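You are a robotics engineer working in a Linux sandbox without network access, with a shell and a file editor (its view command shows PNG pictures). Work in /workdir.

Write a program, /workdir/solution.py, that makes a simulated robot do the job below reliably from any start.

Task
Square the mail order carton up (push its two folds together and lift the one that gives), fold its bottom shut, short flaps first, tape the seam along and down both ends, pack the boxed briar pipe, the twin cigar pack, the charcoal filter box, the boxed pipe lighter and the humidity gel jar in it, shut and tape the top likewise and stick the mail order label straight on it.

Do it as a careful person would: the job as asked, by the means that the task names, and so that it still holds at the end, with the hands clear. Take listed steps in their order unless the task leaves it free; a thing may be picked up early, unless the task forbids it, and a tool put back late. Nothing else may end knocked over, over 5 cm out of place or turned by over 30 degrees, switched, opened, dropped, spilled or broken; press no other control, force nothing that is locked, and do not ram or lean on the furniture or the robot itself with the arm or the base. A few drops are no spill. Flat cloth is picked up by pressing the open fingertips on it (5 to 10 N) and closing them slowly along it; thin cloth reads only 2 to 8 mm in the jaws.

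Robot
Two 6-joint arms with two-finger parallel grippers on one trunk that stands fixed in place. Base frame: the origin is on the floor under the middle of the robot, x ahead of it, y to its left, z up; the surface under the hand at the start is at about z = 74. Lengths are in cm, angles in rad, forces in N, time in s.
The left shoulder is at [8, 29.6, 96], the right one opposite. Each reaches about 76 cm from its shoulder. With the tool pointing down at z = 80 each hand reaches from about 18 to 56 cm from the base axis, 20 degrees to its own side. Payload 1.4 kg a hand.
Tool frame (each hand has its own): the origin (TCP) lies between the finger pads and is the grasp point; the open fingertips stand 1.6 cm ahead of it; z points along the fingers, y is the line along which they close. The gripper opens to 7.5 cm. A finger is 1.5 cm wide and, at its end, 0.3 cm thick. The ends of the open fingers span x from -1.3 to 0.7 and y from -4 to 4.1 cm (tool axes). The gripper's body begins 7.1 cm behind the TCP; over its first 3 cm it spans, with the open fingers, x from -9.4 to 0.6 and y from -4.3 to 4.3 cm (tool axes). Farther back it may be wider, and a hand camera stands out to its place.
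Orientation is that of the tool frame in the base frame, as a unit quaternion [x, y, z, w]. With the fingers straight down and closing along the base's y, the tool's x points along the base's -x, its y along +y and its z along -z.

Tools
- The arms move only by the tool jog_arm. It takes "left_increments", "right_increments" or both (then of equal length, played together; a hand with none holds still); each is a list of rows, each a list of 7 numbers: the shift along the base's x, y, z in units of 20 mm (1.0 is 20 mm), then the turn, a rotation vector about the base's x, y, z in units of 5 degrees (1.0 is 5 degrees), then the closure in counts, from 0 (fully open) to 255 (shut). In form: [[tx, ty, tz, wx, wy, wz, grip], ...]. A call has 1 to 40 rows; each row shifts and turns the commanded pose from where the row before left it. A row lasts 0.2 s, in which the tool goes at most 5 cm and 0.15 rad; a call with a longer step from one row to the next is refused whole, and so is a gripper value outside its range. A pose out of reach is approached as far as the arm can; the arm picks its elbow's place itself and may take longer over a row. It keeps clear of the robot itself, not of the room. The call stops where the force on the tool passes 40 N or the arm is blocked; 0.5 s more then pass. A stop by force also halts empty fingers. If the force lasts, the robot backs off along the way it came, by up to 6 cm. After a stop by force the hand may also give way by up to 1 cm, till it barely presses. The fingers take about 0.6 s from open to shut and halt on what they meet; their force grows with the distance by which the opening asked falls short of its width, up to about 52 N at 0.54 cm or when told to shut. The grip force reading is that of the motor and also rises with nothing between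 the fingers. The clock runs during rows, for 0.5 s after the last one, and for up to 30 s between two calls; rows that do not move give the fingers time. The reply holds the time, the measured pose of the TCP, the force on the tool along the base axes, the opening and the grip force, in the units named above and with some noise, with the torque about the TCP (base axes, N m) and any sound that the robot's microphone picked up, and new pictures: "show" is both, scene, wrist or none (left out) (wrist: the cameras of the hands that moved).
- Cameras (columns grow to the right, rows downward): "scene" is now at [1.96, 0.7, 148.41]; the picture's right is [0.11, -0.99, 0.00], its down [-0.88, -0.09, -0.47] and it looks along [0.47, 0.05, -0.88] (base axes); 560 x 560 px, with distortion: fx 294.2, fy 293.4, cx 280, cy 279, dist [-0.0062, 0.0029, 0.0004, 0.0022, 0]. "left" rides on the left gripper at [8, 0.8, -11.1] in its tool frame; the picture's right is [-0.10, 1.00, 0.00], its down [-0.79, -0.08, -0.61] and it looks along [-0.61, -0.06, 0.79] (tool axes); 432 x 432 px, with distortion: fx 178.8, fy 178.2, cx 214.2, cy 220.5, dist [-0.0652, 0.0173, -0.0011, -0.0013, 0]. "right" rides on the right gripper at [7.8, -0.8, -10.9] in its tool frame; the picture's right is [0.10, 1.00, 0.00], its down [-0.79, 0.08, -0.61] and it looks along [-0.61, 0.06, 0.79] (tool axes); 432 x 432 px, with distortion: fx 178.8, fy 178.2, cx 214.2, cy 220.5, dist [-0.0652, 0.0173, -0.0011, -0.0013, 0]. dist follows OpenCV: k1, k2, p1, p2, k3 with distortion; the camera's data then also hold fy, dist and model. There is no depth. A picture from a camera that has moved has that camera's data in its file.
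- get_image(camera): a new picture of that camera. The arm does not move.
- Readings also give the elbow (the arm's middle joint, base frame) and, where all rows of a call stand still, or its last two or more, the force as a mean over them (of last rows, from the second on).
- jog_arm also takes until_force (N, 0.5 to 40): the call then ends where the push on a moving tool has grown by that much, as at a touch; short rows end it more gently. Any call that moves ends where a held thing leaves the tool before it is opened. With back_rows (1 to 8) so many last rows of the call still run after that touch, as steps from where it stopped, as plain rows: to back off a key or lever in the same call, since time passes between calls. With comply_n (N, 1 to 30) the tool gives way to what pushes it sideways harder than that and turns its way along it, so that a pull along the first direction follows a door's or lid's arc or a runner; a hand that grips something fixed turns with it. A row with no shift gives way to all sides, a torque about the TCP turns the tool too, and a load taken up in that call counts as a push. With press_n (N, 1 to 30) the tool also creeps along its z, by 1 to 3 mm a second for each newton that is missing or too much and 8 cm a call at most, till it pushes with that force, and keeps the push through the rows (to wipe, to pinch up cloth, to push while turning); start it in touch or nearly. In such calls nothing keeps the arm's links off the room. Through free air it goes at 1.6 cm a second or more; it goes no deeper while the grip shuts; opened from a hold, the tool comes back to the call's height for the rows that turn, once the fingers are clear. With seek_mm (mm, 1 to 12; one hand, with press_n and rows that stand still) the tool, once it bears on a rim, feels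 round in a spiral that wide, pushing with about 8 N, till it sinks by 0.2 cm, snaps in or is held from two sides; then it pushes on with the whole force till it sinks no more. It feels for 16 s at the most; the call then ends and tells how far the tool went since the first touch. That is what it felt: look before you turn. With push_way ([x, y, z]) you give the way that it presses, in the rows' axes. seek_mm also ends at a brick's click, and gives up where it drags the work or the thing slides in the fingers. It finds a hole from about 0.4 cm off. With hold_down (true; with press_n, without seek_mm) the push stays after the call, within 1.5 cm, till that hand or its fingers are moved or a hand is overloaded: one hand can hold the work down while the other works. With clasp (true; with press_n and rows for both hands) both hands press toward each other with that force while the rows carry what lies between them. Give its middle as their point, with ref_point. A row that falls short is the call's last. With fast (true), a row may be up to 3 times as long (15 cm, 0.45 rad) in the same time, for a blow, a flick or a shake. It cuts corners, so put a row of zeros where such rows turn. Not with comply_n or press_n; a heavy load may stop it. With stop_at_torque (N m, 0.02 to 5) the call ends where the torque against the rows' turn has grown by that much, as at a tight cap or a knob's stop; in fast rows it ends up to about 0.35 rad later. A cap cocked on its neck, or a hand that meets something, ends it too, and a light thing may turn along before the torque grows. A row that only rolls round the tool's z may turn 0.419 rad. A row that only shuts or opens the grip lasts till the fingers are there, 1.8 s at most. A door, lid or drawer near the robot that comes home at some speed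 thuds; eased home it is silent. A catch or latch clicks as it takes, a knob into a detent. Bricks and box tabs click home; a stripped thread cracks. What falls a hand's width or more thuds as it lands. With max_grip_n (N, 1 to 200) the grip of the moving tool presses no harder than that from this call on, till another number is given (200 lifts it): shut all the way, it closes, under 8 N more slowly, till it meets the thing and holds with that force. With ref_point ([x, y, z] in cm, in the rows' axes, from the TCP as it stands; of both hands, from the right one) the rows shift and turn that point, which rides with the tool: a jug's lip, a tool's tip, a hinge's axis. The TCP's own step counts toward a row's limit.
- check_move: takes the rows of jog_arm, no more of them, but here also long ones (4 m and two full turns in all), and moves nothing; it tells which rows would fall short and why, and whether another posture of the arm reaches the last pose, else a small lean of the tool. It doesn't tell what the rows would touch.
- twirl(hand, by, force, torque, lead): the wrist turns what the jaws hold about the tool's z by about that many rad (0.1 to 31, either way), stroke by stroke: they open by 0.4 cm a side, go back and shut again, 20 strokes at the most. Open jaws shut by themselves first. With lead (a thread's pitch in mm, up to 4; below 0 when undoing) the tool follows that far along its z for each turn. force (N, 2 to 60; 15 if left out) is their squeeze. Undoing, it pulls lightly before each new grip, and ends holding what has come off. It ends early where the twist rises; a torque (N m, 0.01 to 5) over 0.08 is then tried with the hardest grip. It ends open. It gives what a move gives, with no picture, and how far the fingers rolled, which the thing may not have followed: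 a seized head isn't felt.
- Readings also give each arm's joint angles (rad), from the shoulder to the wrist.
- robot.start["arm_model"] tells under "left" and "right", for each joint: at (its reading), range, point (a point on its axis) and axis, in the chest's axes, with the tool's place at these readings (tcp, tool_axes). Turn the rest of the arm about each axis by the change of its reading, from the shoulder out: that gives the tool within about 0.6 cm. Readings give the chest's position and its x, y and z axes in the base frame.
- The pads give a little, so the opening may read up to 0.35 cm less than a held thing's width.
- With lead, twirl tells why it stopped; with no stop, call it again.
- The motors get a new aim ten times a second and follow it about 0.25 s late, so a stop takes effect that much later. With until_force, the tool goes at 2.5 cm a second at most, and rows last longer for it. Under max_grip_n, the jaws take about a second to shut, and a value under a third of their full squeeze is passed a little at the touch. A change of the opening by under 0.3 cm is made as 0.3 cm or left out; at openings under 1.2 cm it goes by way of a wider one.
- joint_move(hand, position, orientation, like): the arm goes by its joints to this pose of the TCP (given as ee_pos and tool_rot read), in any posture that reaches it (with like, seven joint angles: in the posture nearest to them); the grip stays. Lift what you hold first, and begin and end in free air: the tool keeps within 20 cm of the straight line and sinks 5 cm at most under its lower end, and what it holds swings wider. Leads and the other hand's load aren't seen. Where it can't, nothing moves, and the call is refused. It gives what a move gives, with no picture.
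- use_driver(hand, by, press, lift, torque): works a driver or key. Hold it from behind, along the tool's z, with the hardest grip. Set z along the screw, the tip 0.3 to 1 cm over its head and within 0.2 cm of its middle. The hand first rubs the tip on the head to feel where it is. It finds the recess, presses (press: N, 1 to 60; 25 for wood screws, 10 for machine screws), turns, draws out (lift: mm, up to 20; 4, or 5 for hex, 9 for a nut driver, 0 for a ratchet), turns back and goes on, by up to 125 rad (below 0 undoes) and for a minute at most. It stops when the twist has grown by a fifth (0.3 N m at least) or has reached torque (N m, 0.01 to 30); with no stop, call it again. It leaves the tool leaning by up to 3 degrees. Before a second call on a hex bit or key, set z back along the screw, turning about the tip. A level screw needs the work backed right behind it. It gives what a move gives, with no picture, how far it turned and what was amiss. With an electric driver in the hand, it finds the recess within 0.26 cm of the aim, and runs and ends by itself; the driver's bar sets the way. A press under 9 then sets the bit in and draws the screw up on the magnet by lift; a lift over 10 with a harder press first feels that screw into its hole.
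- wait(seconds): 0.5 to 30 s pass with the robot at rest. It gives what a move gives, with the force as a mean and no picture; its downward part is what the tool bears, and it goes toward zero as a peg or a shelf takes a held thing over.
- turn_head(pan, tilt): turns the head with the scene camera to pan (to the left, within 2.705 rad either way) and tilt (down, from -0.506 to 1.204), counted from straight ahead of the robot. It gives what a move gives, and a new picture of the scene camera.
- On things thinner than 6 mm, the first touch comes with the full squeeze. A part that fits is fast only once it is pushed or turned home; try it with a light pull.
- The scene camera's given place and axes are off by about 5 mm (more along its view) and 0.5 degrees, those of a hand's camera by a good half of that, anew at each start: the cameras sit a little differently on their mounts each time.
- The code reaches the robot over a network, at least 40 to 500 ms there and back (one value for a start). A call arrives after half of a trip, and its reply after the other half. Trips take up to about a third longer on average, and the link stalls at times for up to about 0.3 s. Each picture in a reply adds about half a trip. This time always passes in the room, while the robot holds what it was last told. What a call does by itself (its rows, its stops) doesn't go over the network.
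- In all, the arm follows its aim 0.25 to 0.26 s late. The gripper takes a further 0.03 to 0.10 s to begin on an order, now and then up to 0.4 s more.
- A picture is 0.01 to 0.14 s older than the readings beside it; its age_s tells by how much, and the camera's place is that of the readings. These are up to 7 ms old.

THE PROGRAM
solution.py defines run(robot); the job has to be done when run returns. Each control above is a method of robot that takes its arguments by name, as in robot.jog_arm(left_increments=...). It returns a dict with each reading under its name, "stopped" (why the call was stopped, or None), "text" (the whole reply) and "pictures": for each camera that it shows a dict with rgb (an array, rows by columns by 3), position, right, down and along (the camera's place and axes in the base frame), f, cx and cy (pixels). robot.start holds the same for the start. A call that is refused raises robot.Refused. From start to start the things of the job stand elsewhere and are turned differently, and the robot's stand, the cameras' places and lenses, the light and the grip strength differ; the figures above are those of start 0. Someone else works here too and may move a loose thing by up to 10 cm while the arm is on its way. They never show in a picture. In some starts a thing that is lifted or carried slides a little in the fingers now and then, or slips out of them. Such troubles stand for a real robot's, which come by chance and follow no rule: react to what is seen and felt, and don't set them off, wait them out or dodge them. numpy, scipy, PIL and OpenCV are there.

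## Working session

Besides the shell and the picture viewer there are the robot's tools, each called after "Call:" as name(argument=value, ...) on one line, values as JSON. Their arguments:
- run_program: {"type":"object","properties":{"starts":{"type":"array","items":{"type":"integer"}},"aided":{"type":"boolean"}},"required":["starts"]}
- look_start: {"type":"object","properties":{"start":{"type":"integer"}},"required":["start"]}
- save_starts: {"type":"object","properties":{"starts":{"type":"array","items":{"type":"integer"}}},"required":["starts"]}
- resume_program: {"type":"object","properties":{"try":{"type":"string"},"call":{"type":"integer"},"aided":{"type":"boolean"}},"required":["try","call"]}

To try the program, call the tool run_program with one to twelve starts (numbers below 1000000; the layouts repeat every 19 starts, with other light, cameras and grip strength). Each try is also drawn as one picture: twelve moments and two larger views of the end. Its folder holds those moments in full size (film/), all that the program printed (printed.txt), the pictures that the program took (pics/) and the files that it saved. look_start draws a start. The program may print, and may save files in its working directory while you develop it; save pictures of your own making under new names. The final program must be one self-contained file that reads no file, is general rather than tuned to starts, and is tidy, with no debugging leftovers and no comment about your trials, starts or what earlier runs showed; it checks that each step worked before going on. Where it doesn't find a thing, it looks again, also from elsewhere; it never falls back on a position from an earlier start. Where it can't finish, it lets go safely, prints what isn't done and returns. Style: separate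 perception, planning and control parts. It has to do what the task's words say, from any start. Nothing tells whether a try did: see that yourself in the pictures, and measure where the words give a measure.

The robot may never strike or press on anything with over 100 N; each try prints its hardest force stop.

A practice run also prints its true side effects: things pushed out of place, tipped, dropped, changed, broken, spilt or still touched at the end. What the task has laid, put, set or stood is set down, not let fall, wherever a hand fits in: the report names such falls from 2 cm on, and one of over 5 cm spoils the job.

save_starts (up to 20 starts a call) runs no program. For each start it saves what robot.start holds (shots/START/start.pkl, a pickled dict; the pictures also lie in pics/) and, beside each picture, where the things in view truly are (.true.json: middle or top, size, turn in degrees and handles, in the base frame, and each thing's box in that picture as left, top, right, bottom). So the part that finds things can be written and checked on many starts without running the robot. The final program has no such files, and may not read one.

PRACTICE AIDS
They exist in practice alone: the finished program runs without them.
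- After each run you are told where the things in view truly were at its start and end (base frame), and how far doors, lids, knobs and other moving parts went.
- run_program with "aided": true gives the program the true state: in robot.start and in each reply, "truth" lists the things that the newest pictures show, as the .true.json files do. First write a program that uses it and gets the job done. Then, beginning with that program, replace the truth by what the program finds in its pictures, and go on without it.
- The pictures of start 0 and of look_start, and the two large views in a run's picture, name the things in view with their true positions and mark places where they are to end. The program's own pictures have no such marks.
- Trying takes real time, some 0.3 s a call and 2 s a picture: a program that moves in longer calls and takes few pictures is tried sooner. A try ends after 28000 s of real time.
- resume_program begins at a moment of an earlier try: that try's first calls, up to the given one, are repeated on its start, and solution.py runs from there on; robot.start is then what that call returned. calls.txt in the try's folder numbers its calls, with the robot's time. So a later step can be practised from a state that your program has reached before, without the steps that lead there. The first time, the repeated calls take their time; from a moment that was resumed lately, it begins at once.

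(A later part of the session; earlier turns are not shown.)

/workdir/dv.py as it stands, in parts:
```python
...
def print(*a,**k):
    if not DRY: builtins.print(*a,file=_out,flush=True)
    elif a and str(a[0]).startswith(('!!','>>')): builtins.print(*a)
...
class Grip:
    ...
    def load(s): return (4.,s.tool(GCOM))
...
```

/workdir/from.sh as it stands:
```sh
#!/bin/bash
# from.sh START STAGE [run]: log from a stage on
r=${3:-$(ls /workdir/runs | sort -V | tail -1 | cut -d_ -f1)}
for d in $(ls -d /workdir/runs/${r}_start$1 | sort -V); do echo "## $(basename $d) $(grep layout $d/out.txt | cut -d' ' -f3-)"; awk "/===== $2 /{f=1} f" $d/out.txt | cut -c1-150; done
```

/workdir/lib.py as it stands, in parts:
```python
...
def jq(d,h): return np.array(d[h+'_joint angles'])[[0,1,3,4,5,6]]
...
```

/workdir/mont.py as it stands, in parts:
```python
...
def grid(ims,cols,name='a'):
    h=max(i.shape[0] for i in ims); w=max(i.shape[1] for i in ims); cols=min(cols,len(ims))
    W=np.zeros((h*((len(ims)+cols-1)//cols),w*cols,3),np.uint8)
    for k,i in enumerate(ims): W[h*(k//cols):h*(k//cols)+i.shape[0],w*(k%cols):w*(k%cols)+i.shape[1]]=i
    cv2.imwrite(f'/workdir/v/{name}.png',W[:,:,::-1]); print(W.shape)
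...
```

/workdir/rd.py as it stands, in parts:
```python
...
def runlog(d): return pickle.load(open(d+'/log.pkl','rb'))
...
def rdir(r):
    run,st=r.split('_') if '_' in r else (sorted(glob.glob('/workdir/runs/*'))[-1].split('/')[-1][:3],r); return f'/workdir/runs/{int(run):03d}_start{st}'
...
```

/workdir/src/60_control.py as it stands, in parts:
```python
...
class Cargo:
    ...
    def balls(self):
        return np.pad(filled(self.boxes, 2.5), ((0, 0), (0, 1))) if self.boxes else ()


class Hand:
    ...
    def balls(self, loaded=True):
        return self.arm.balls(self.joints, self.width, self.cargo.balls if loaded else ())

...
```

```bash
cd /workdir; cat src/10_geometry.py src/15_arm.py
```

```text
"""Erects a mail order carton, tapes it, packs five goods, closes it and labels it.

Parts: geometry and arm model, perception, planning, control, and the job's steps.
Lengths are in cm, forces in N, joint angles in rad and all other angles in degrees.
"""
import copy
import functools
import itertools
import re
from dataclasses import dataclass, field, replace

import cv2
import numpy as np
from scipy.optimize import lsq_linear
from scipy.sparse.csgraph import dijkstra
from scipy.spatial.distance import cdist
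from scipy.spatial.transform import Rotation

# ======================================================================================
# Geometry
# ======================================================================================

X, Y, Z = np.eye(3)
ZERO = np.zeros(3)
DOWN = np.diag([-1.0, 1.0, -1.0])
TABLE_Z = 74.0


def sind(angle):
    return np.sin(np.radians(angle))


def cosd(angle):
    return np.cos(np.radians(angle))


def wrap(angle, period=360.0):
    return (angle + period / 2) % period - period / 2


def norm(vector):
    return np.linalg.norm(vector, axis=-1)


def unit(vector):
    return np.asarray(vector, float) / norm(vector)[..., None]


def heading(vector):
    return float(np.degrees(np.arctan2(vector[1], vector[0])))


def turn(axis, radians):
    """Rotation matrices about one unit axis, for one angle or an array of them."""
    x, y, z = axis
    cross = np.array([[0, -z, y], [z, 0, -x], [-y, x, 0]], float)
    angle = np.asarray(radians, float)[..., None, None]
    return np.eye(3) + np.sin(angle) * cross + (1 - np.cos(angle)) * (cross @ cross)


def rot_x(angle):
    return turn(X, np.radians(angle))


def rot_y(angle):
    return turn(Y, np.radians(angle))


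def rot_z(angle):
    return turn(Z, np.radians(angle))


def from_rotvec(vector):
    angle = norm(vector)
    return turn(vector / angle, angle) if angle > 1e-12 else np.eye(3)


def to_rotvec(matrix):
    return Rotation.from_matrix(matrix).as_rotvec()


def frame(z, x):
    """Axes with the given z, and x as near to the given one as can be."""
    z = unit(z)
    x = unit(x - z * (z @ x))
    return np.c_[x, np.cross(z, x), z]


def corners(xs, ys, zs):
    return np.array(list(itertools.product(xs, ys, zs)), float)


def cylinder(x, y, radius, heights):
    return np.array([[x + radius * cosd(a), y + radius * sind(a), z]
                     for a in range(0, 360, 15) for z in heights])


@dataclass
class Place:
    """A level frame: x ahead, y to the left, at the table's height unless told otherwise."""
    x: float
    y: float
    yaw: float
    z: float = TABLE_Z

    def __iter__(self):
        return iter((self.x, self.y, self.yaw))

    def at(self, ahead=0.0, left=0.0, up=0.0):
        return rot_z(self.yaw) @ (ahead, left, up) + (self.x, self.y, self.z)

    def sub(self, ahead=0.0, left=0.0, yaw=0.0, up=0.0):
        x, y, z = self.at(ahead, left, up)
        return Place(x, y, self.yaw + yaw, z)

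    def toward(self, other, part):
        x, y, z = self.at() + part * (other.at() - self.at())
        return Place(x, y, self.yaw + part * wrap(other.yaw - self.yaw), z)

    def is_near(self, other, distance, angle, period=360.0):
        return norm(self.at() - other.at()) < distance and abs(wrap(self.yaw - other.yaw, period)) < angle

    def local(self, points):
        return (points - self.at()) @ rot_z(self.yaw)

    def put(self, solids):
        rotation, origin = rot_z(self.yaw).T, self.at()
        return [solid @ rotation + origin for solid in solids]


def gaps(points, boxes):
    """Distance of points from the nearest of the boxes, which are given by their corners."""
    least = np.full(points.shape[:-1], 99.0)
    for box in boxes:
        edges = box[[4, 2, 1]] - box[0]
        beyond = np.abs((points - box.mean(0)) @ unit(edges).T) - norm(edges) / 2
        least = np.minimum(least, norm(np.maximum(beyond, 0)) + np.minimum(beyond.max(-1), 0))
    return least


def filled(boxes, step=2.0):
    """Points that fill boxes."""
    def fill(box):
        edges = box[[4, 2, 1]] - box[0]
        return box[0] + corners(*(np.linspace(0, 1, int(size / step) + 2) for size in norm(edges))) @ edges

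    return np.vstack([fill(box) for box in boxes])


# ======================================================================================
# Arm model
# ======================================================================================

LEFT, RIGHT = "left", "right"
SIDE = {LEFT: 1.0, RIGHT: -1.0}
TIP = np.array([0.0, 0.0, 1.6])
WIDE, SHUT = 7.5, 0.0
JOINT_LOW = np.array([-2.55, -1.5, 0.42, -1.52, 0.2, -2.04])
JOINT_HIGH = np.array([3.0, 2.03, 2.9, 1.52, 2.95, 2.04])
SERVO_STIFFNESS = np.array([80.0, 80.0, 80.0, 10.0, 10.0, 10.0])


@dataclass
class Aim:
    """The tool point `ref` is at `point` and pushes there with `force` and `moment`."""
    point: np.ndarray
    axes: np.ndarray
    opening: float = SHUT
    force: np.ndarray = field(default_factory=ZERO.copy)
    ref: np.ndarray = field(default_factory=TIP.copy)
    moment: np.ndarray = field(default_factory=ZERO.copy)

    @property
    def tcp(self):
        return self.point - self.axes @ self.ref

    def but(self, **changes):
        return replace(self, **changes)

    def moved(self, shift):
        return self.but(point=self.point + shift)

    def backed(self, distance):
        return self.moved(-distance * self.axes[:, 2])

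    def put(self, place):
        """The aim in the base frame, if it is told in that of a place."""
        rotation = rot_z(place.yaw)
        return self.but(point=place.at(*self.point), axes=rotation @ self.axes,
                        force=rotation @ self.force, moment=rotation @ self.moment)

    def relaxed(self):
        return self.but(force=ZERO, moment=ZERO)

    def about(self, ref):
        """The same aim, told for another tool point."""
        shift = self.axes @ np.subtract(ref, self.ref)
        return self.but(point=self.point + shift, ref=ref, moment=self.moment - np.cross(shift / 100, self.force))

    def time_to(self, other, speed):
        turned = np.degrees(norm(to_rotvec(other.axes @ self.axes.T)))
        return max(norm(self.about(other.ref).point - other.point) / speed, turned / 33, norm(other.force - self.force) / 20)

    def toward(self, other, part):
        start = self.about(other.ref)

        def blend(name):
            return getattr(start, name) * (1 - part) + getattr(other, name) * part

        axes = from_rotvec(to_rotvec(other.axes @ start.axes.T) * part) @ start.axes
        return other.but(point=blend("point"), axes=axes, force=blend("force"), moment=blend("moment"))


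@functools.lru_cache(maxsize=None)
def hand_balls(side, opening):
    """Balls (x, y, z, radius) that fill the gripper and its camera, in tool axes."""
    balls = [(8.1, 0.8 * side, -12.1, 2.0)]
    balls += [(x, 0, -12.1, 0.9) for x in (0, 1.8, 3.6, 5.4)]
    balls += [(-4.4, 0, z, 3.1) for z in (-10.5, -14, -17)]
    balls += [(x, y, -8.1, 1.1) for x in (-8.5, -6.4, -4.4, -2.4, -0.3) for y in (-3.3, 3.3)]
    balls += [(x, y, -8.1, 1.1) for x in (-8.5, -0.3) for y in (-1.1, 1.1)]
    for z, heel in ((1.4, -1.0), (0.4, -2.0), (-0.8, -3.2), (-2.2, -4.5), (-3.9, -6.2), (-6.1, -9.4)):
        radius = min(0.15 + 0.135 * (1.6 - z), 1.1)
        for x in np.linspace(0.65 - radius, heel + radius, 2 + int(-heel / 4)):
            balls += [(x, s * (opening / 2 + radius), z, radius) for s in (-1, 1)]
    return np.array(balls)


class Arm:
    """Kinematics of one arm, whose true joint angles are its readings plus offsets."""

    LINKS = np.array([[0, 0, 0], [2, 0, 0], [0, 0, 26.4], [-6, 0, 24.5], [0, 0, 7.4], [0, 0, 0]])

    def __init__(self, hand, offsets=np.zeros(6), shift=ZERO):
        self.hand, self.side, self.offsets = hand, SIDE[hand], offsets
        self.shoulder = np.array([6.0, 30.0 * self.side, 96.0]) + shift
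        self.low, self.high = JOINT_LOW + offsets, JOINT_HIGH + offsets

    def chain(self, joints):
        """TCP, tool axes, joint places and joint axes, for one posture or an array of them."""
        rotation = np.broadcast_to(np.eye(3), joints.shape[:-1] + (3, 3))
        point, points, axes = self.shoulder, [], []
        for k, axis in enumerate((-self.side * Z, Y, Y, Y, -self.side * X, Y)):
            point = point + rotation @ self.LINKS[k]
            points.append(point)
            axes.append(rotation @ axis)
            rotation = rotation @ turn(axis, joints[..., k])
        tcp = point + rotation @ np.array([4.4, -16.63 * self.side, 0])
        return tcp, rotation @ rot_x(90 * self.side), np.stack(points, -2), np.stack(axes, -2)

    def posture(self, tcp, axes):
        """Joint angles for tool poses, and how far (rad) they are inside their ranges."""
        wrist = tcp - 4.4 * axes[..., 0] - 16.63 * axes[..., 2] - self.shoulder
        azimuth = np.arctan2(wrist[..., 1], wrist[..., 0])
        local = turn(Z, -azimuth) @ axes
        pitch = (np.arctan2(local[..., 0, 2], local[..., 2, 2]) + 1.25) % (2 * np.pi) - 1.25
        out = norm(wrist[..., :2]) - 2 - 7.4 * np.sin(pitch)
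        up = wrist[..., 2] - 7.4 * np.cos(pitch)
        upper, fore = 26.4, np.hypot(6, 24.5)
        stretch = (out ** 2 + up ** 2 - upper ** 2 - fore ** 2) / (2 * upper * fore)
        bend = np.arccos(np.clip(stretch, -1, 1))
        lift = np.arctan2(out, up) - np.arctan2(fore * np.sin(bend), upper + fore * np.cos(bend))
        elbow = bend + np.arctan2(6, 24.5)
        across = np.cos(pitch)[..., None] * local[..., 0, :] - np.sin(pitch)[..., None] * local[..., 2, :]
        joints = np.stack([-self.side * azimuth, lift, elbow, pitch - lift - elbow,
                           np.arccos(np.clip(-self.side * local[..., 1, 2], -1, 1)),
                           self.side * np.arctan2(across[..., 1], across[..., 0])], -1)
        return joints, self.margin(joints) - np.maximum(np.abs(stretch) - 1, 0)

    def margin(self, joints):
        return np.minimum(joints - self.low, self.high - joints).min(-1)

    def strain(self, joints, point, force, moment=ZERO):
        """How far (rad) the joints have to be told beyond their places to give a push."""
        _, _, points, axes = self.chain(joints)
        torques = np.cross((point[..., None, :] - points) / 100, force[..., None, :]) + moment[..., None, :]
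        return (torques * axes).sum(-1) / SERVO_STIFFNESS

    def reach(self, aim):
        """Joint angles for an aim; at a joint's end the tool leans, but keeps its point."""
        joints, _ = self.posture(aim.tcp, aim.axes)
        strain = self.strain(joints, aim.point, aim.force, aim.moment)
        low, high = self.low - np.minimum(strain, 0), self.high - np.maximum(strain, 0)
        if np.all((joints >= low) & (joints <= high)):
            return joints
        for _ in range(6):
            joints = np.clip(joints, low, high)
            tcp, tool, points, axes = self.chain(joints)
            point = tcp + tool @ aim.ref
            miss = np.r_[aim.point - point, 1.5 * to_rotvec(aim.axes @ tool.T)]
            slopes = np.vstack([np.cross(axes, point - points).T, 1.5 * axes.T])
            bounds = np.maximum(low - joints, -0.25), np.minimum(high - joints, 0.25)
            joints = joints + lsq_linear(slopes, miss, bounds, method="bvls").x
        return joints

    def balls(self, joints, opening, cargo=()):
        """Centres and radii of balls that fill the arm, the hand and its cargo."""
        tcp, tool, points, axes = self.chain(joints)
        hand = np.vstack([hand_balls(self.side, round(opening, 1)), np.reshape(cargo, (-1, 4))])
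        shoulder, elbow, pitch, wrist = (points[..., k, :] for k in (1, 2, 3, 4))
        links = [(wrist + self.side * k * axes[..., 4, :], 3.4) for k in (0, 3.5, 6.5)] + [(pitch, 4.2)]
        links += [(elbow + k * (pitch - elbow), 3.9) for k in (0, 0.2, 0.4, 0.6, 0.8)]
        links += [(shoulder + k * (elbow - shoulder), 4.3) for k in (0.5, 0.75)]
        centres = [np.stack([link[0] for link in links], -2), tcp[..., None, :] + hand[:, :3] @ tool.swapaxes(-1, -2)]
        return np.concatenate(centres, -2), np.r_[[link[1] for link in links], hand[:, 3]]
```

```bash
cd /workdir; tail -12 runs/066_start9/out.txt; for s in 2 5 11 14; do ./from.sh $s 4 066 | grep -n -E 'roll_tape|hold_sh|tape[0-9]|PRINT|SEE|plan' | cut -d: -f2- | cut -c1-170 | head -32; done
```

```text
    label = fit_label(*self.look(), self.label_spot())
  File "/workdir/src/35_world.py", line 145, in fit_label
    return place if share_of("white", view, filled(place.put([LABEL]), 1.0)) > 0.4 else None
                                            ~~~~~~^^^^^^^^^^^^^^^^^^^^^^^^^
  File "/workdir/src/10_geometry.py", line 147, in filled
    return np.vstack([fill(box) for box in boxes])
                      ~~~~^^^^^
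  File "/workdir/src/10_geometry.py", line 144, in fill
    edges = box[[4, 2, 1]] - box[0]
            ~~~^^^^^^^^^^^
IndexError: index 4 is out of bounds for axis 0 with size 4

164   plan fetch_gun226 r 0.0 30
178   plan fetch_gun227 r 0.0 10
185   plan hold_shut230 l 3.7 28 10
187   SEE 1 (49.6,-6.4,48.2) s89 [32 86 43 86] err (-0.1,0.0,0.1)0.2 > (-0.1,0.0,0.1)0.2
188 hold_shut231 L(-0.1,-0.1,-0.3)  
189 hold_shut233 L(1.3,-0.2,0.7) nb47 fb48 ft3  
190 hold_shut233 L(0.2,0.3,-2.1) nb83 fb80  
191 hold_shut233 L(0.3,-0.3,-0.8) lb90 nb90 fb85  
192 hold_shut233 L(0.1,-0.3,-0.6) nt4 ft-2  
192   plan tape250 r 0.0
195   SEE 1 (46.8,-6.2,44.7) s89 [90 90 89 90] err (2.4,-0.3,0.1)3.0 > (-0.2,0.0,0.1)0.2
195   plan tape250 r 0.0
197   SEE 1 (46.9,-6.2,44.7) s89 [90 90 89 90] err (-0.2,0.0,0.1)0.2 > (-0.1,0.0,0.1)0.2
198 roll_tape244 R(-0.2,-0.2,-0.6)  
199 roll_tape244 R(-0.4,0.3,-0.1) rip 
200 roll_tape244 R(0.1,-0.1,-0.2)  
201 roll_tape244 R(-0.6,-0.1,-0.5) fb90 rrip 
202 tape252 L(-0.4,0.3,-0.7)  
203   SEE 1 (46.9,-6.3,44.4) s89 [90 90 89 90] err (-0.1,0.1,0.1)0.2 > (-0.1,0.1,0.1)0.2
204 roll_tape244 L(0.3,0.8,-0.7) R(-0.4,-0.5,-0.4) nt10 rrrrip 
205 roll_tape244 row 1: the arm would meet the other arm; short by 0.8 cm and 0.035 rad 
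206 roll_tape244 row 1: the arm would meet the other arm; short by 2.9 cm and 0.07 rad 
207 roll_tape244 row 1: the arm would meet the other arm; short by 4.9 cm and 0.14 rad 
207 PRINT Trouble: the right arm is hemmed in.
223   SEE 1 (46.9,-6.2,44.8) s89 [90 90 89 90] err (-0.0,0.2,0.1)0.2 > (0.0,0.2,0.1)0.2
225   plan fetch_gun227 r 0.1 10
232   plan hold_shut230 l 3.6 28 10
234   SEE 1 (46.8,-6.2,44.7) s89 [90 90 89 90] err (0.0,0.1,0.1)0.2 > (-0.1,0.1,0.1)0.2
235 hold_shut231 L(-0.0,-0.0,-0.3) nt2  
236 hold_shut233 L(-0.6,1.1,-3.8)  
237 hold_shut233 L(0.3,1.0,-2.8)  
238 hold_shut233 L(0.2,-0.0,-0.8)  
184   plan fetch_gun226 r 0.1 40
198   plan fetch_gun227 r 0.0 10
205   plan hold_shut230 l 2.4 20 10
207   SEE 1 (45.5,-8.6,47.3) s89 [31 86 43 86] err (-0.1,0.1,0.1)0.2 > (-0.1,0.1,0.1)0.2
208 hold_shut231 L(-0.2,-0.2,-0.5)  
209 hold_shut233 L(1.1,-0.5,0.5) nb45 ft4  
210 hold_shut233 L(-0.3,0.3,-2.0) nb79 fb76 ft1  
211 hold_shut233 L(-0.2,-0.3,-1.0) lb90 nb90 fb84  
212 hold_shut233 L(-0.4,-0.6,-0.7)  
212   plan tape250 r 0.0
215   SEE 1 (41.8,-8.9,38.2) s89 [90 90 89 90] err (3.1,-0.0,0.1)4.6 > (-0.2,0.2,0.1)0.3
215   plan tape250 r 0.0
217   SEE 1 (41.8,-8.9,38.1) s89 [90 90 89 90] err (-0.2,0.2,0.1)0.3 > (-0.1,0.2,0.1)0.3
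218 roll_tape244 R(-0.0,-0.2,0.2)  
219 roll_tape244 R(-0.6,0.4,-0.0) rip 
220 roll_tape244 R(0.2,-0.1,0.2)  
221 roll_tape244 R(-0.6,-0.3,-0.4) fb90 rrip 
222 tape252 L(-0.3,0.2,-1.1)  
223   SEE 1 (41.7,-8.8,37.9) s88 [90 90 89 90] err (0.0,0.2,0.1)0.3 > (-0.0,0.2,0.1)0.3
224 roll_tape244 R(-0.3,-0.7,-0.4) rrrrip 
225 roll_tape244 R(1.5,-3.1,3.2) row 2: the arm would meet the other arm; short by 1.1 cm and 0.052 rad 
226 roll_tape244 row 1: the arm would meet the other arm; short by 2.4 cm and 0.087 rad 
227 roll_tape244 row 1: the arm would meet the other arm; short by 2.7 cm and 0.087 rad 
228 roll_tape244 row 1: the arm would meet the other arm; short by 2.9 cm and 0.087 rad 
229 roll_tape244 row 1: the arm would meet the other arm; short by 3.1 cm and 0.087 rad 
229 PRINT Trouble: the right arm is hemmed in.
242   SEE 1 (41.5,-9.0,38.1) s89 [90 90 89 90] err (0.2,0.5,0.1)0.5 > (-0.1,0.3,0.1)0.3
244   plan fetch_gun227 r 0.0 10
251   plan hold_shut230 l 3.9 28 10
253   SEE 1 (41.4,-9.1,37.9) s88 [90 90 89 90] err (-0.0,0.2,0.1)0.3 > (-0.1,0.2,0.1)0.3
254 hold_shut231 L(-0.2,-0.1,-0.3)  
255 hold_shut233 L(-0.6,0.9,-3.5)  
158   plan fetch_gun226 r 0.0 30
172   plan fetch_gun227 r 0.0 10
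179   plan hold_shut230 l 1.3 20 0
181   SEE 1 (42.4,-8.0,49.8) s88 [32 86 42 85] err (0.0,0.2,0.1)0.3 > (0.1,0.2,0.1)0.3
182 hold_shut231 L(0.0,0.0,-0.2)  
183 hold_shut233 L(1.1,-0.4,0.6) nb46 ft4  
184 hold_shut233 L(0.7,0.3,-1.3) nb74 fb72 ft0  
185 hold_shut233 L(0.1,-0.1,-0.9) nb90 fb84  
186 hold_shut233 L(-0.1,-0.4,-0.6) ft-3  
186   plan tape250 r 0.0
187 tape250/go86 L(-0.2,-1.7,1.4) R(-17.2,-31.3,-23.8)w0.00 nb76 fb75 ft0  stopped in row 6 (right hand): the held thing left the tool; the commanded 
187 PRINT Trouble: stopped in row 6 (right hand): the held thing left the tool; the commanded pose is now the measured one.
193   SEE 1 (40.4,-3.2,30.7) s88 [90 90 89 90] err (-0.3,-0.6,0.1)7.8 > (0.1,0.2,0.1)0.3
195   plan fetch_gun227 r 0.0 10
202   plan hold_shut230 l 7.9 28 10
204   SEE 1 (40.4,-3.2,30.7) s88 [90 90 89 90] err (0.1,0.2,0.1)0.3 > (0.1,0.2,0.1)0.3
205 hold_shut231 L(0.1,1.3,-1.7)  
206 hold_shut233 L(0.7,1.0,-2.2) nb66 fb64  
207 hold_shut233 L(0.7,0.8,-3.0) nb90 fb80  
208 hold_shut233 L(0.6,0.1,-1.1)  
209 hold_shut233 L(0.6,0.0,-1.0) ft-4  
209   plan tape250 r 0.0
211   SEE 1 (40.7,-2.0,29.5) s88 [90 90 89 90] err (-0.4,-0.9,0.1)1.2 > (-0.0,0.3,0.1)0.4
212 roll_tape244 R(-0.1,-0.0,0.0)  
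213 roll_tape244 R(-0.5,0.5,-0.2) rip 
214 roll_tape244 R(0.2,0.1,0.0)  
215 roll_tape244 R(-0.6,-0.1,-0.5) fb90 rrrip 
216 tape252 L(-0.1,1.7,-0.9) nt5  
217   SEE 1 (40.6,-2.2,29.4) s88 [90 90 89 90] err (0.2,0.4,0.1)0.5 > (0.1,0.2,0.1)0.3
218 roll_tape244 R(2.9,-5.7,-0.3) rriprow 12: the arm would meet the other arm; short by 0.7 cm and 0.017 rad 
219 roll_tape244 row 1: the arm would meet the other arm; short by 2.1 cm and 0.035 rad 
220 roll_tape244 row 1: the arm would meet the other arm; short by 3.8 cm and 0.07 rad 
139   plan fetch_gun226 r 0.0 30
153   plan fetch_gun227 r 0.0 10
160   plan hold_shut230 l 1.5 28 0
162   SEE 1 (45.4,-6.3,48.3) s89 [31 83 50 85] err (-0.1,0.1,0.1)0.2 > (-0.1,0.1,0.1)0.2
163 hold_shut231 L(0.2,-0.1,-0.3)  
164 hold_shut233 L(1.3,-0.2,0.5) nb49 ft4  
165 hold_shut233 L(0.7,0.3,-1.6) nb79 fb77 ft1  
166 hold_shut233 L(0.3,-0.3,-0.7) rb90 nb90 fb85  
167 hold_shut233 L(0.0,-0.5,-0.4) nt4  
167   plan tape250 r 0.0
170   SEE 1 (42.4,-6.2,44.3) s89 [90 90 89 90] err (2.7,-0.2,0.1)3.3 > (-0.1,0.1,0.1)0.3
170   plan tape250 r 0.0
172   SEE 1 (42.4,-6.2,44.3) s89 [90 90 89 90] err (-0.1,0.1,0.1)0.3 > (-0.1,0.1,0.1)0.2
173 roll_tape244 R(-0.1,0.1,0.1)  
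174 roll_tape244 R(-0.5,0.3,-0.2) rip 
175 roll_tape244 R(-0.1,0.1,-0.2)  
176 roll_tape244 R(-0.6,0.1,-0.4) fb90 ft-2 rrip 
177 tape252 L(-0.1,0.1,-0.7)  
178   SEE 1 (42.4,-6.1,44.3) s89 [90 90 89 90] err (-0.1,0.1,0.1)0.2 > (-0.1,0.2,0.1)0.3
179 roll_tape244 R(-0.1,-0.6,-0.4) rrrrip 
180 roll_tape244 R(-0.2,0.1,-0.1)  
181 roll_tape244 L(0.2,0.0,-0.7) R(0.3,-1.3,0.1) rip 
182 roll_tape244 R(0.8,0.1,1.2) snap 
183 roll_tape244 R(0.0,0.2,-0.3)  
184 tape257 L(2.3,-2.2,-5.5) row 6: the arm would meet the other arm; short by 1.3 cm and 0.035 rad 
185 tape257 row 1: the arm would meet the other arm; short by 2.5 cm and 0.035 rad 
186 tape257 row 1: the arm would meet the other arm; short by 4.0 cm and 0.035 rad 
186 PRINT Trouble: the left arm is hemmed in.
```

```bash
cd /workdir; cat lib.py ed.py tdry.py twhy.py tdraw.py tq.py m.py; sed -n 1,200p src/25_things.py | grep -n -E 'TRUNK|LABEL|PLATE' 
```

```text
"""dev: loads src parts into one namespace"""
import glob
for _f in sorted(glob.glob('/workdir/src/*.py')): exec(compile(open(_f).read(),_f,'exec'))
import pickle
from mont import grid,label as caption
np.set_printoptions(precision=2,suppress=True,linewidth=190)
NAMES={'pipe box':'boxed briar pipe','cigar pack':'twin cigar pack','filter box':'charcoal filter box','lighter box':'boxed pipe lighter','gel jar':'humidity gel jar'}
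def show_fit(view,terms,sc=2,crop=None,reach=2):
    im=cv2.resize(np.clip(view.rgb*190,0,255).astype(np.uint8),None,fx=sc,fy=sc,interpolation=cv2.INTER_CUBIC)
    for so,col in terms:
        o=Outline(view,so,col,reach); t=o.targets; o.first,o.second,o.part=o.trace(view,so)
        for P,c in((o.pixels(view,so),(255,0,255)),(t,(0,255,0))):
            for u,v in P: cv2.circle(im,(int(((u+.5)*sc-.5)*8),int(((v+.5)*sc-.5)*8)),6,c,-1,cv2.LINE_AA,3)
    return im if crop is None else im[int(crop[1]*sc):int(crop[3]*sc),int(crop[0]*sc):int(crop[2]*sc)]

def good_solids(n): return SHAPES[n].solids
def jq(d,h): return np.array(d[h+'_joint angles'])[[0,1,3,4,5,6]]
def tru(d): return {t['name'].replace('mail order ','').replace('carton ',''):t for t in d.get('truth',[])}
def placed(solids,x,y,yaw): return Place(x,y,yaw).put(solids)
import glob
def sub(f,a,b):
    f=glob.glob(f'/workdir/src/{f}*')[0] if f[0].isdigit() else f
    s=open(f).read(); assert s.count(a)==1,(f,a,s.count(a)); open(f,'w').write(s.replace(a,b))
def between(f,a,b,new):
    """replaces from the start of a up to (not including) b"""
    f=glob.glob(f'/workdir/src/{f}*')[0] if f[0].isdigit() else f
    s=open(f).read(); assert s.count(a)==1,(f,a,s.count(a)); i=s.index(a); j=s.index(b,i+1) if b else len(s); open(f,'w').write(s[:i]+new+s[j:])
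"""offline dry run: perfect robot, no perception"""
import lib,sys,time,traceback
from tplan import *
from multiprocessing import Pool
lib.expect=lambda c,t:None
lib.HOPELESS=1e9; lib.fit_label=lambda *a:None
class FB(Body):
    def __init__(s):
        r={}
        for h in SIDE:
            q=HOME[h]; p,R,_,_=Arm(h).chain(q); r.update({h+'_joint angles':np.insert(q,2,0),h+'_grip_width':7.5,h+'_ee_pos':p,h+'_tool_rot':Rotation.from_matrix(R).as_quat()})
        super().__init__(type('R',(),{'start':r})); s.n=0; s.o=[]
    def play(s,steps,**k):
        s.n+=len(steps); miss=0; gap=99; og=99; obs=s.job.world.obstacles(but=(FLAT,GUN,*GOODS))
        for st in steps:
            for h,(q,a) in st.items():
                H=s.hands[h]; H.wanted=H.readings=q; H.aim=a; H.width=a.opening; miss=max(miss,norm(H.miss))
            a,b=s.left.balls(),s.right.balls(); gap=min(gap,(ball_gaps(a[0],b)-a[1]).min()); og=min(og,*((gaps(c,obs)-r).min() for c,r in(a,b)))
        w=where()
        if miss>.3: s.o.append(f'{w}:miss{miss:.1f}')
        if gap<.3: s.o.append(f'{w}:arms{gap:.1f}')
        if og<.3 and 'stick' not in w: s.o.append(f'{w}:obs{og:.1f}')
def where():
    f=[f for f in traceback.extract_stack() if '80_job' in f.filename][-1]; return f'{f.name[:9]}{f.lineno}'
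class DJ(Job):
    def __init__(s,k): s.body=FB(); s.body.job=s; s.world=world(k); s.world.confirm=lambda *a:True; s.layout=s.gun_rest=s.label_style=None; s.used=set(); s.carried,s.pinched,s.guesses={},{},[]
    def look(s,*a): return [None]
    def find(s,*a): pass
    def sight(s,*a): pass
    def finger_span(s): return 0
    def get_ready(s): pass
    def see_carton(s,*a,**k): return True
    def draw_nearer(s,n):
        g,fr=s.layout.plan_rake(n); Job.draw_nearer(s,n); s.world.places[n]=Place(*fr.at(-5)[:2],s.world.places[n].yaw); s.body.o.append('rake')
    def shift(s,n,g,p): s.body.o.append(n[0]+g.hand[0].upper()); Job.shift(s,n,g,p)
    def choose(s,g,p,t=CARTON):
        c=s.rate(g,p,t)
        if c.min()>LIM: s.body.o.append(f'{where()}{g.hand[0]}={c.min():.1f}')
        return c.argmin()
    def go(s,n,goal,opening=None):
        try: Job.go(s,n,goal,opening)
        except Trouble: s.body.o.append(f'{where()}:NOROUTE{n[0]}'); s.body.swing({n:[goal]},opening)
LIM=float(sys.argv[2]) if len(sys.argv)>2 else 1.2
def one(k):
    j=DJ(k); t=time.time()
    for F in j.steps().values(): [f() for f in F]
    print(k,f'{time.time()-t:.0f}s',*('(%.0f,%.0f,%.0f)'%tuple(p) for L in[j.layout] for p in(L.opening,L.setting[BOTTOM],L.folding[BOTTOM],L.taping[BOTTOM],L.lying,L.setting[TOP],L.folding[TOP],L.taping[TOP])),' '.join(j.body.o),flush=True)
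if __name__=='__main__':
    with Pool(2) as P: P.map(one,eval(sys.argv[1]),1)
import lib,sys
from tplan import *
from multiprocessing import Pool
def why(g,place,obs,style=None,handled=()):
    arm=arms[g.hand]; c=g.rate(arm,place,obs,handled); k=c.argmin() if style is None else style
    if c[k]<.8: return '%.1f'%c[k]
    q,re=(x[0,0] for x in g.postures(arm,[place],[k])); m=np.minimum(q-arm.low,arm.high-q); i,j=np.unravel_index(m.argmin(),m.shape)
    names=[p for p in g.rated for a in g.ways[k][p]]; C,R=arm.balls(q,0,g.cargo); G=gaps(C,obs)-R; a,b=np.unravel_index(G.argmin(),G.shape)
    return '%.1f%s'%(c[k],list(g.styles[k].values()))+(f' {names[i]}:q{j+1}={q[i,j]:.2f}' if re>.4 else '')+(f' {names[a]}:obs{G.min():.1f}@{C[a,b].round()}' if G.min()<1 else '')
def one(k):
    w=world(k); L=Layout(w,arms); obs=w.obstacles((FLAT,*GOODS)); o=[]
    f=lambda p:'(%.0f,%.0f,%.0f)'%tuple(p)
    for end,c in((BOTTOM,Carton(L.opening,lying=True,shear=50)),(TOP,Carton(L.lying,lying=True,lower=CLOSED))):
        lift,fr,_=flap_lift(c); rim=standing(L.setting[end],end).rim; s=(lift.rate(arms[RIGHT],fr,obs)+hold_far_flap().rate(arms[RIGHT],rim,obs)).argmin()
        o+=[f'\n  {end} lift{f(c.place)}',why(lift,fr,obs,s),'hold'+f(rim),why(hold_far_flap(),rim,obs,s),'leftflap',why(fold_short_flap(LEFT,DEEPEST_FOLD[end]),rim,obs)]
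        rim=standing(L.folding[end],end).rim
        o+=['fold'+f(rim),*(why(g,rim,obs) for g in(hold_far_flap().only("rest"), pinch_near_flap(), fold_short_flap(RIGHT, DEEPEST_FOLD[end]),bridge_short_flaps(), draw_far_flap()))]
        rim=standing(L.taping[end],end).rim
        o+=['tape'+f(rim),*(why(g,rim,obs) for g in(pinch_near_flap().only("rest", "leave"), press_long_flaps(), run_tape(gun_grip()))),'%.1f'%press_for_taping(arms,rim).costs.min()]
    o+=['\n  pack',*(why(slot_grasp(n).only('set'),L.setting[TOP].sub(*s),obs) for n,s in SLOTS.items())]
    print(k,*o,flush=True)
if __name__=='__main__':
    with Pool(2) as P: P.map(one,eval(sys.argv[1]),1)
from tplan import *
COL={PIPE:(0,140,0),CIGARS:(200,180,120),FILTERS:(40,60,220),LIGHTER:(220,0,0),JAR:(230,200,0),FLAT:(170,120,60),GUN:(255,80,0),FEEDER:(40,40,40),LEAFLET:(150,150,150)}
def top(w,extra=(),S=2.6,pts=None):
    im=np.full((int(95*S),int(150*S),3),255,np.uint8)
    px=lambda P:np.int32(np.c_[(75-P[:,1])*S,(95-P[:,0])*S])
    def poly(so,c,t=1): cv2.polylines(im,[cv2.convexHull(px(so))],True,c,t,cv2.LINE_AA)
    poly(w.table.put([TABLE_TOP])[0],(120,80,0)); poly(PLATE,(0,0,0))
    if pts is not None:
        for p in px(pts): cv2.circle(im,tuple(map(int,p)),1,(255,200,255),-1)
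    for n,p in w.places.items():
        for so in p.put(SHAPES[n].bounds): poly(so,COL[n],2 if n in GOODS else 1)
    for s in(1,-1): cv2.circle(im,tuple(map(int,px(np.array([[6,30*s]]))[0])),int(55*S),(200,200,255),1)
    for so,c in extra: poly(so,c)
    return im
if __name__=='__main__':
    grid([caption(top(world(k)),str(k)) for k in range(19)],4)
"""tq.py RUN_START calls [frame x,y,yaw,z]: true-model poses of hands and carton parts"""
import sys,lib,pickle,glob
from lib import *
from rd import *
d=rdir(sys.argv[1]); n,D,H=pickle.load(open(sorted(glob.glob(d+'/ck*.pkl'))[-1],'rb'))
F=Place(*eval(sys.argv[3])) if len(sys.argv)>3 else Place(0,0,0,0)
np.set_printoptions(precision=2,suppress=True,linewidth=200); R=rot_z(-F.yaw)
for n,w,r in runlog(d)[0]:
    if n in eval(sys.argv[2]):
        for h in (sys.argv[4] if len(sys.argv)>4 else 'lr'):
            h={'l':LEFT,'r':RIGHT}[h]
            if h+'_joint angles' not in r: continue
            A=H[h].arm; q=np.array(r[h+'_joint angles'])[[0,1,3,4,5,6]]; p,M,_,_=A.chain(q+A.offsets)
            print(n,h[0],'tip',F.local(p+M@TIP).round(1),'y',R@M[:,1],'z',R@M[:,2],'q',q,'F',(R@r[h+'_force']).round(0))
        if len(sys.argv)>5:
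            for k,t in tru(r).items():
                if re.search(sys.argv[5],k): print('    ',k,F.local(np.array(t['centre'])).round(1),t.get('now'),t.get('yaw'))
#!/usr/bin/env python3
"""m.py crop scale cols  RUN_START:call[l|r],call.. ...   (crop 'x0,y0,x1,y1' or -)"""
import sys,glob,cv2,numpy as np
from mont import grid,label
from rd import *
crop=sys.argv[1]; sc=float(sys.argv[2]); ims=[]
last=sorted(glob.glob('/workdir/runs/*'))[-1].split('/')[-1][:3]
for a in sys.argv[4:]:
    r,cs=a.split(':'); run,st=r.split('_') if '_' in r else (last,r); d=f'/workdir/runs/{int(run):03d}_start{st}'
    for c in cs.split(','):
        cam={'l':'left','r':'right'}.get(c[-1],'scene'); c=c.rstrip('lr')
        for n in (range(int(c.split('-')[0]),int(c.split('-')[1])+1) if '-' in c else [int(c)]):
            if (n,cam) not in picmap(d): continue
            im=cv2.imread(picmap(d)[n,cam])
            if crop!='-':
                x0,y0,x1,y1=map(int,crop.split(',')); im=im[y0:y1,x0:x1] if cam=='scene' else cv2.resize(im,(y1-y0,)*2,interpolation=cv2.INTER_AREA) if sc<1.5 else cv2.resize(im,(int((y1-y0)*sc),)*2,interpolation=cv2.INTER_AREA)
            if cam=='scene' or crop=='-' or sc<1.5: im=cv2.resize(im,None,fx=sc,fy=sc,interpolation=cv2.INTER_CUBIC if sc>1 else cv2.INTER_AREA)
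            ims.append(label(im[:,:,::-1],f'{st}:{n}{cam[0]}'))
grid(ims,int(sys.argv[3]))
7:LABEL_LENGTH, LABEL_WIDTH, FEEDER_HEIGHT = 11.4, 7.6, 7.5
8:PLATE = corners((-20, 15), (-42, 42), (87.5, 89))
9:TRUNK = [corners((-20, 16.5), (-43, 43), (70, 90)), corners((-7, -0.3), (-3.5, 3.5), (90, 150)),
12:LABEL = corners((-LABEL_LENGTH / 2, LABEL_LENGTH / 2), (-LABEL_WIDTH / 2, LABEL_WIDTH / 2), (0,))
127:    return terms + [(view, place.put([LABEL + FEEDER_HEIGHT * Z]), "white")] * (name == FEEDER)
```

```bash
cd /workdir; cat rd.py tplan.py; cat > tgap.py <<'E'
"""tgap.py RUN_START:call ...: closest balls between the arms + drawing"""
import sys,lib,pickle,glob
from lib import *
from rd import *
NM=['wr0','wr1','wr2','pitch','elb','f.2','f.4','f.6','f.8','u.5','u.75','cam']+['mnt']*4+['body']*3
def draw(B,extra=()):
    ims=[]
    for ax in((1,0,2),(1,2,0)):
        S=4; im=np.full((300,400,3),255,np.uint8)
        f=lambda p:(int((50-p[1])*S),int(((70-p[0]) if ax[1]==0 else (140-p[2]))*S))
        for so in extra: cv2.polylines(im,[cv2.convexHull(np.int32([f(p) for p in so]))],True,(150,100,40))
        for (c,r),col in zip(B,((0,0,255),(255,0,0))):
            for p,q in zip(c,r): cv2.circle(im,f(p),int(q*S),col,1,cv2.LINE_AA)
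        ims.append(im)
    return np.vstack(ims)
def pairs(B,n=3):
    G=cdist(B[0][0],B[1][0])-B[0][1][:,None]-B[1][1]; nm=lambda i:NM[i] if i<len(NM) else 'h%d'%i
    return [f'{nm(i)}-{nm(j)} {G[i,j]:.1f}' for i,j in zip(*np.unravel_index(np.argsort(G.ravel())[:n],G.shape))]
if __name__=='__main__':
  ims=[]
  for a in sys.argv[1:]:
    r,c=a.split(':'); d=rdir(r); n,D,H=pickle.load(open(sorted(glob.glob(d+'/ck*.pkl'))[-1],'rb'))
    rep=[x for x in runlog(d)[0] if x[0]==int(c)][0][2]
    B=[H[h].arm.balls(jq(rep,h)+H[h].arm.offsets,rep[h+'_grip_width']) for h in SIDE]
    print(a,pairs(B),jq(rep,LEFT),jq(rep,RIGHT)); ims.append(caption(draw(B),a))
  grid(ims,4)
E
python3 tgap.py 066_2:205 066_5:225 066_14:184 066_9:218; ./from.sh 13 12 066 | grep -E 'roll_tape|hold_sh|tape[0-9]|PRINT|SEE|plan' | head -28;  ./from.sh 9 4 066 | grep -E 'roll_tape' | head -8
```

```text
import glob,pickle,functools,json,cv2
@functools.lru_cache(None)
def runlog(d): return pickle.load(open(d+'/log.pkl','rb'))
@functools.lru_cache(None)
def picmap(d):
    M={}
    for cam in('scene','left','right'):
        F=sorted(glob.glob(f'{d}/pics/*_{cam}.png'),key=lambda p:int(p.split('/')[-1].split('_')[0]))
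        C=[n for n,w,r in runlog(d)[0] if cam in r['cams']]
        M.update({(n,cam):f for n,f in zip(C[::-1],F[::-1])})
    return M
def rdir(r):
    run,st=r.split('_') if '_' in r else (sorted(glob.glob('/workdir/runs/*'))[-1].split('/')[-1][:3],r); return f'/workdir/runs/{int(run):03d}_start{st}'
def picture(d,n,cam):
    f=picmap(d)[n,cam]; return {**json.load(open(f[:-3]+'json')),'rgb':cv2.imread(f)[:,:,::-1]}
from tfind import *
import os
def world(k):
    if not os.path.exists('worlds.pkl'):
        o={}
        for j,d in D.items():
            V=View(d['pic']).without([PLATE],3); w=World(); w.survey(V,SHAPES); P=truthplaces(d['T']); P.pop(LEAFLET,0); w.places.update(P); o[j]=(tuple(w.table),{n:tuple(p) for n,p in w.places.items()}); print(j,set(SHAPES)-set(w.places))
        pickle.dump(o,open('worlds.pkl','wb'))
    t,P=pickle.load(open('worlds.pkl','rb'))[k]; w=World(); w.table=Place(*t); w.places={n:Place(*p) for n,p in P.items()}; return w
arms={h:Arm(h) for h in SIDE}
def chart(G,H,yaws,xs=range(48,30,-3),ys=range(8,-26,-3)):
    for x in xs:
        print(x,' | '.join(''.join((lambda c:'#' if c>3 else '+' if c>=.95 else str(int(c*10)))(sum((g.postures(arms[g.hand],[Place(x,y,yaw,74+H)],range(len(g.ways)))[1][0]).min() for g in G)) for y in ys) for yaw in yaws))
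if __name__=='__main__':
    world(0)
    for H in(18.7,10.3):
        print('fold',H,(0,10,20,30,40)); chart([hold_far_flap(),fold_short_flap(LEFT,140),fold_short_flap(RIGHT,140),pinch_near_flap(),bridge_short_flaps(),draw_far_flap()],H,(0,10,20,30,40))
        print('tape',H,(30,40,50,60,70)); chart([pinch_near_flap().only('rest','leave'),press_long_flaps(),run_tape(gun_grip())],H,(30,40,50,60,70))
    print('tongs'); chart([tongs(h) for h in SIDE],0,(10,30,40,50,60))
066_2:205 ['f.2-h36 4.7', 'f.2-h40 4.9', 'elb-h44 4.9'] [0.3  0.99 0.79 1.08 0.9  1.26] [ 1.31  0.11  1.98 -0.34  2.25 -0.79]
066_5:225 ['elb-h44 3.8', 'elb-h40 4.0', 'elb-h50 4.1'] [0.36 0.99 0.77 1.24 0.91 1.39] [ 1.4   0.12  1.98 -0.27  2.44 -0.78]
066_14:184 ['elb-h36 3.4', 'elb-h34 3.9', 'elb-h40 4.1'] [0.34 0.93 0.9  1.12 0.83 1.07] [ 1.45  0.1   1.83 -0.1   2.35 -0.59]
389   plan fetch_gun227 r 0.0 10
396   plan hold_shut230 l 3.1 28 0
398   SEE 1 (45.6,-5.2,40.6) s92 [34 86 41 81] err (-0.2,-0.1,0.0)0.3 > (-0.2,-0.1,0.0)0.3
399 hold_shut231 L(-0.1,0.1,-0.1)  
400 hold_shut233 L(2.1,-0.1,1.0) nt44  
401 hold_shut233 L(0.8,0.4,-1.7) nt77 ft76  
402 hold_shut233 L(0.5,-0.2,-0.6) lt90 nt90 ft84  
403 hold_shut233 L(-0.1,-0.7,-0.3)  
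403   plan tape250 r 0.0
406   SEE 1 (44.6,-4.7,41.1) s92 [90 90 89 90] err (0.9,-0.5,0.0)1.1 > (-0.2,-0.0,0.0)0.2
407 roll_tape244 R(0.0,-0.1,-0.2)  
408 roll_tape244 R(-0.2,0.5,-0.3) rsnap, rip 
409 roll_tape244 R(0.5,-0.3,-0.2)  
410 roll_tape244 R(0.2,-0.1,-0.3) ft90 rrip 
411 tape252 L(-0.4,0.5,-0.5)  
412   SEE 1 (44.6,-4.7,41.3) s92 [90 90 90 90] err (-0.2,-0.0,0.0)0.2 > (-0.2,-0.1,0.0)0.2
413 roll_tape244 R(1.4,-1.5,-0.4) rrriprow 18: the arm would meet the other arm; short by 1.2 cm and 0.017 rad 
414 roll_tape244 row 1: the arm would meet the other arm; short by 2.2 cm and 0.035 rad 
415 roll_tape244 row 1: the arm would meet the other arm; short by 3.7 cm and 0.087 rad 
184 roll_tape244 R(-0.6,0.1,-0.2)  
185 roll_tape244 R(-0.9,0.3,-0.5) rip 
186 roll_tape244 R(-0.3,0.1,-0.1)  
187 roll_tape244 R(-0.9,0.1,-0.4) fb90 rrip 
190 roll_tape244 R(-0.4,-0.4,-0.5) rrrrip 
191 roll_tape244 R(-0.2,0.2,0.1) nt3  
192 roll_tape244 L(-2.1,4.6,-11.3) R(1.7,-6.6,1.7) rip 
193 roll_tape244 R(2.4,-5.5,0.4)  Traceback (most recent call last):
  File "/workdir/tgap.py", line 24, in <module>
    B=[H[h].arm.balls(jq(rep,h)+H[h].arm.offsets,rep[h+'_grip_width']) for h in SIDE]
                      ~~^^^^^^^
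  File "/workdir/lib.py", line 17, in jq
    def jq(d,h): return np.array(d[h+'_joint angles'])[[0,1,3,4,5,6]]
                                 ~^^^^^^^^^^^^^^^^^^^
KeyError: 'left_joint angles'
```

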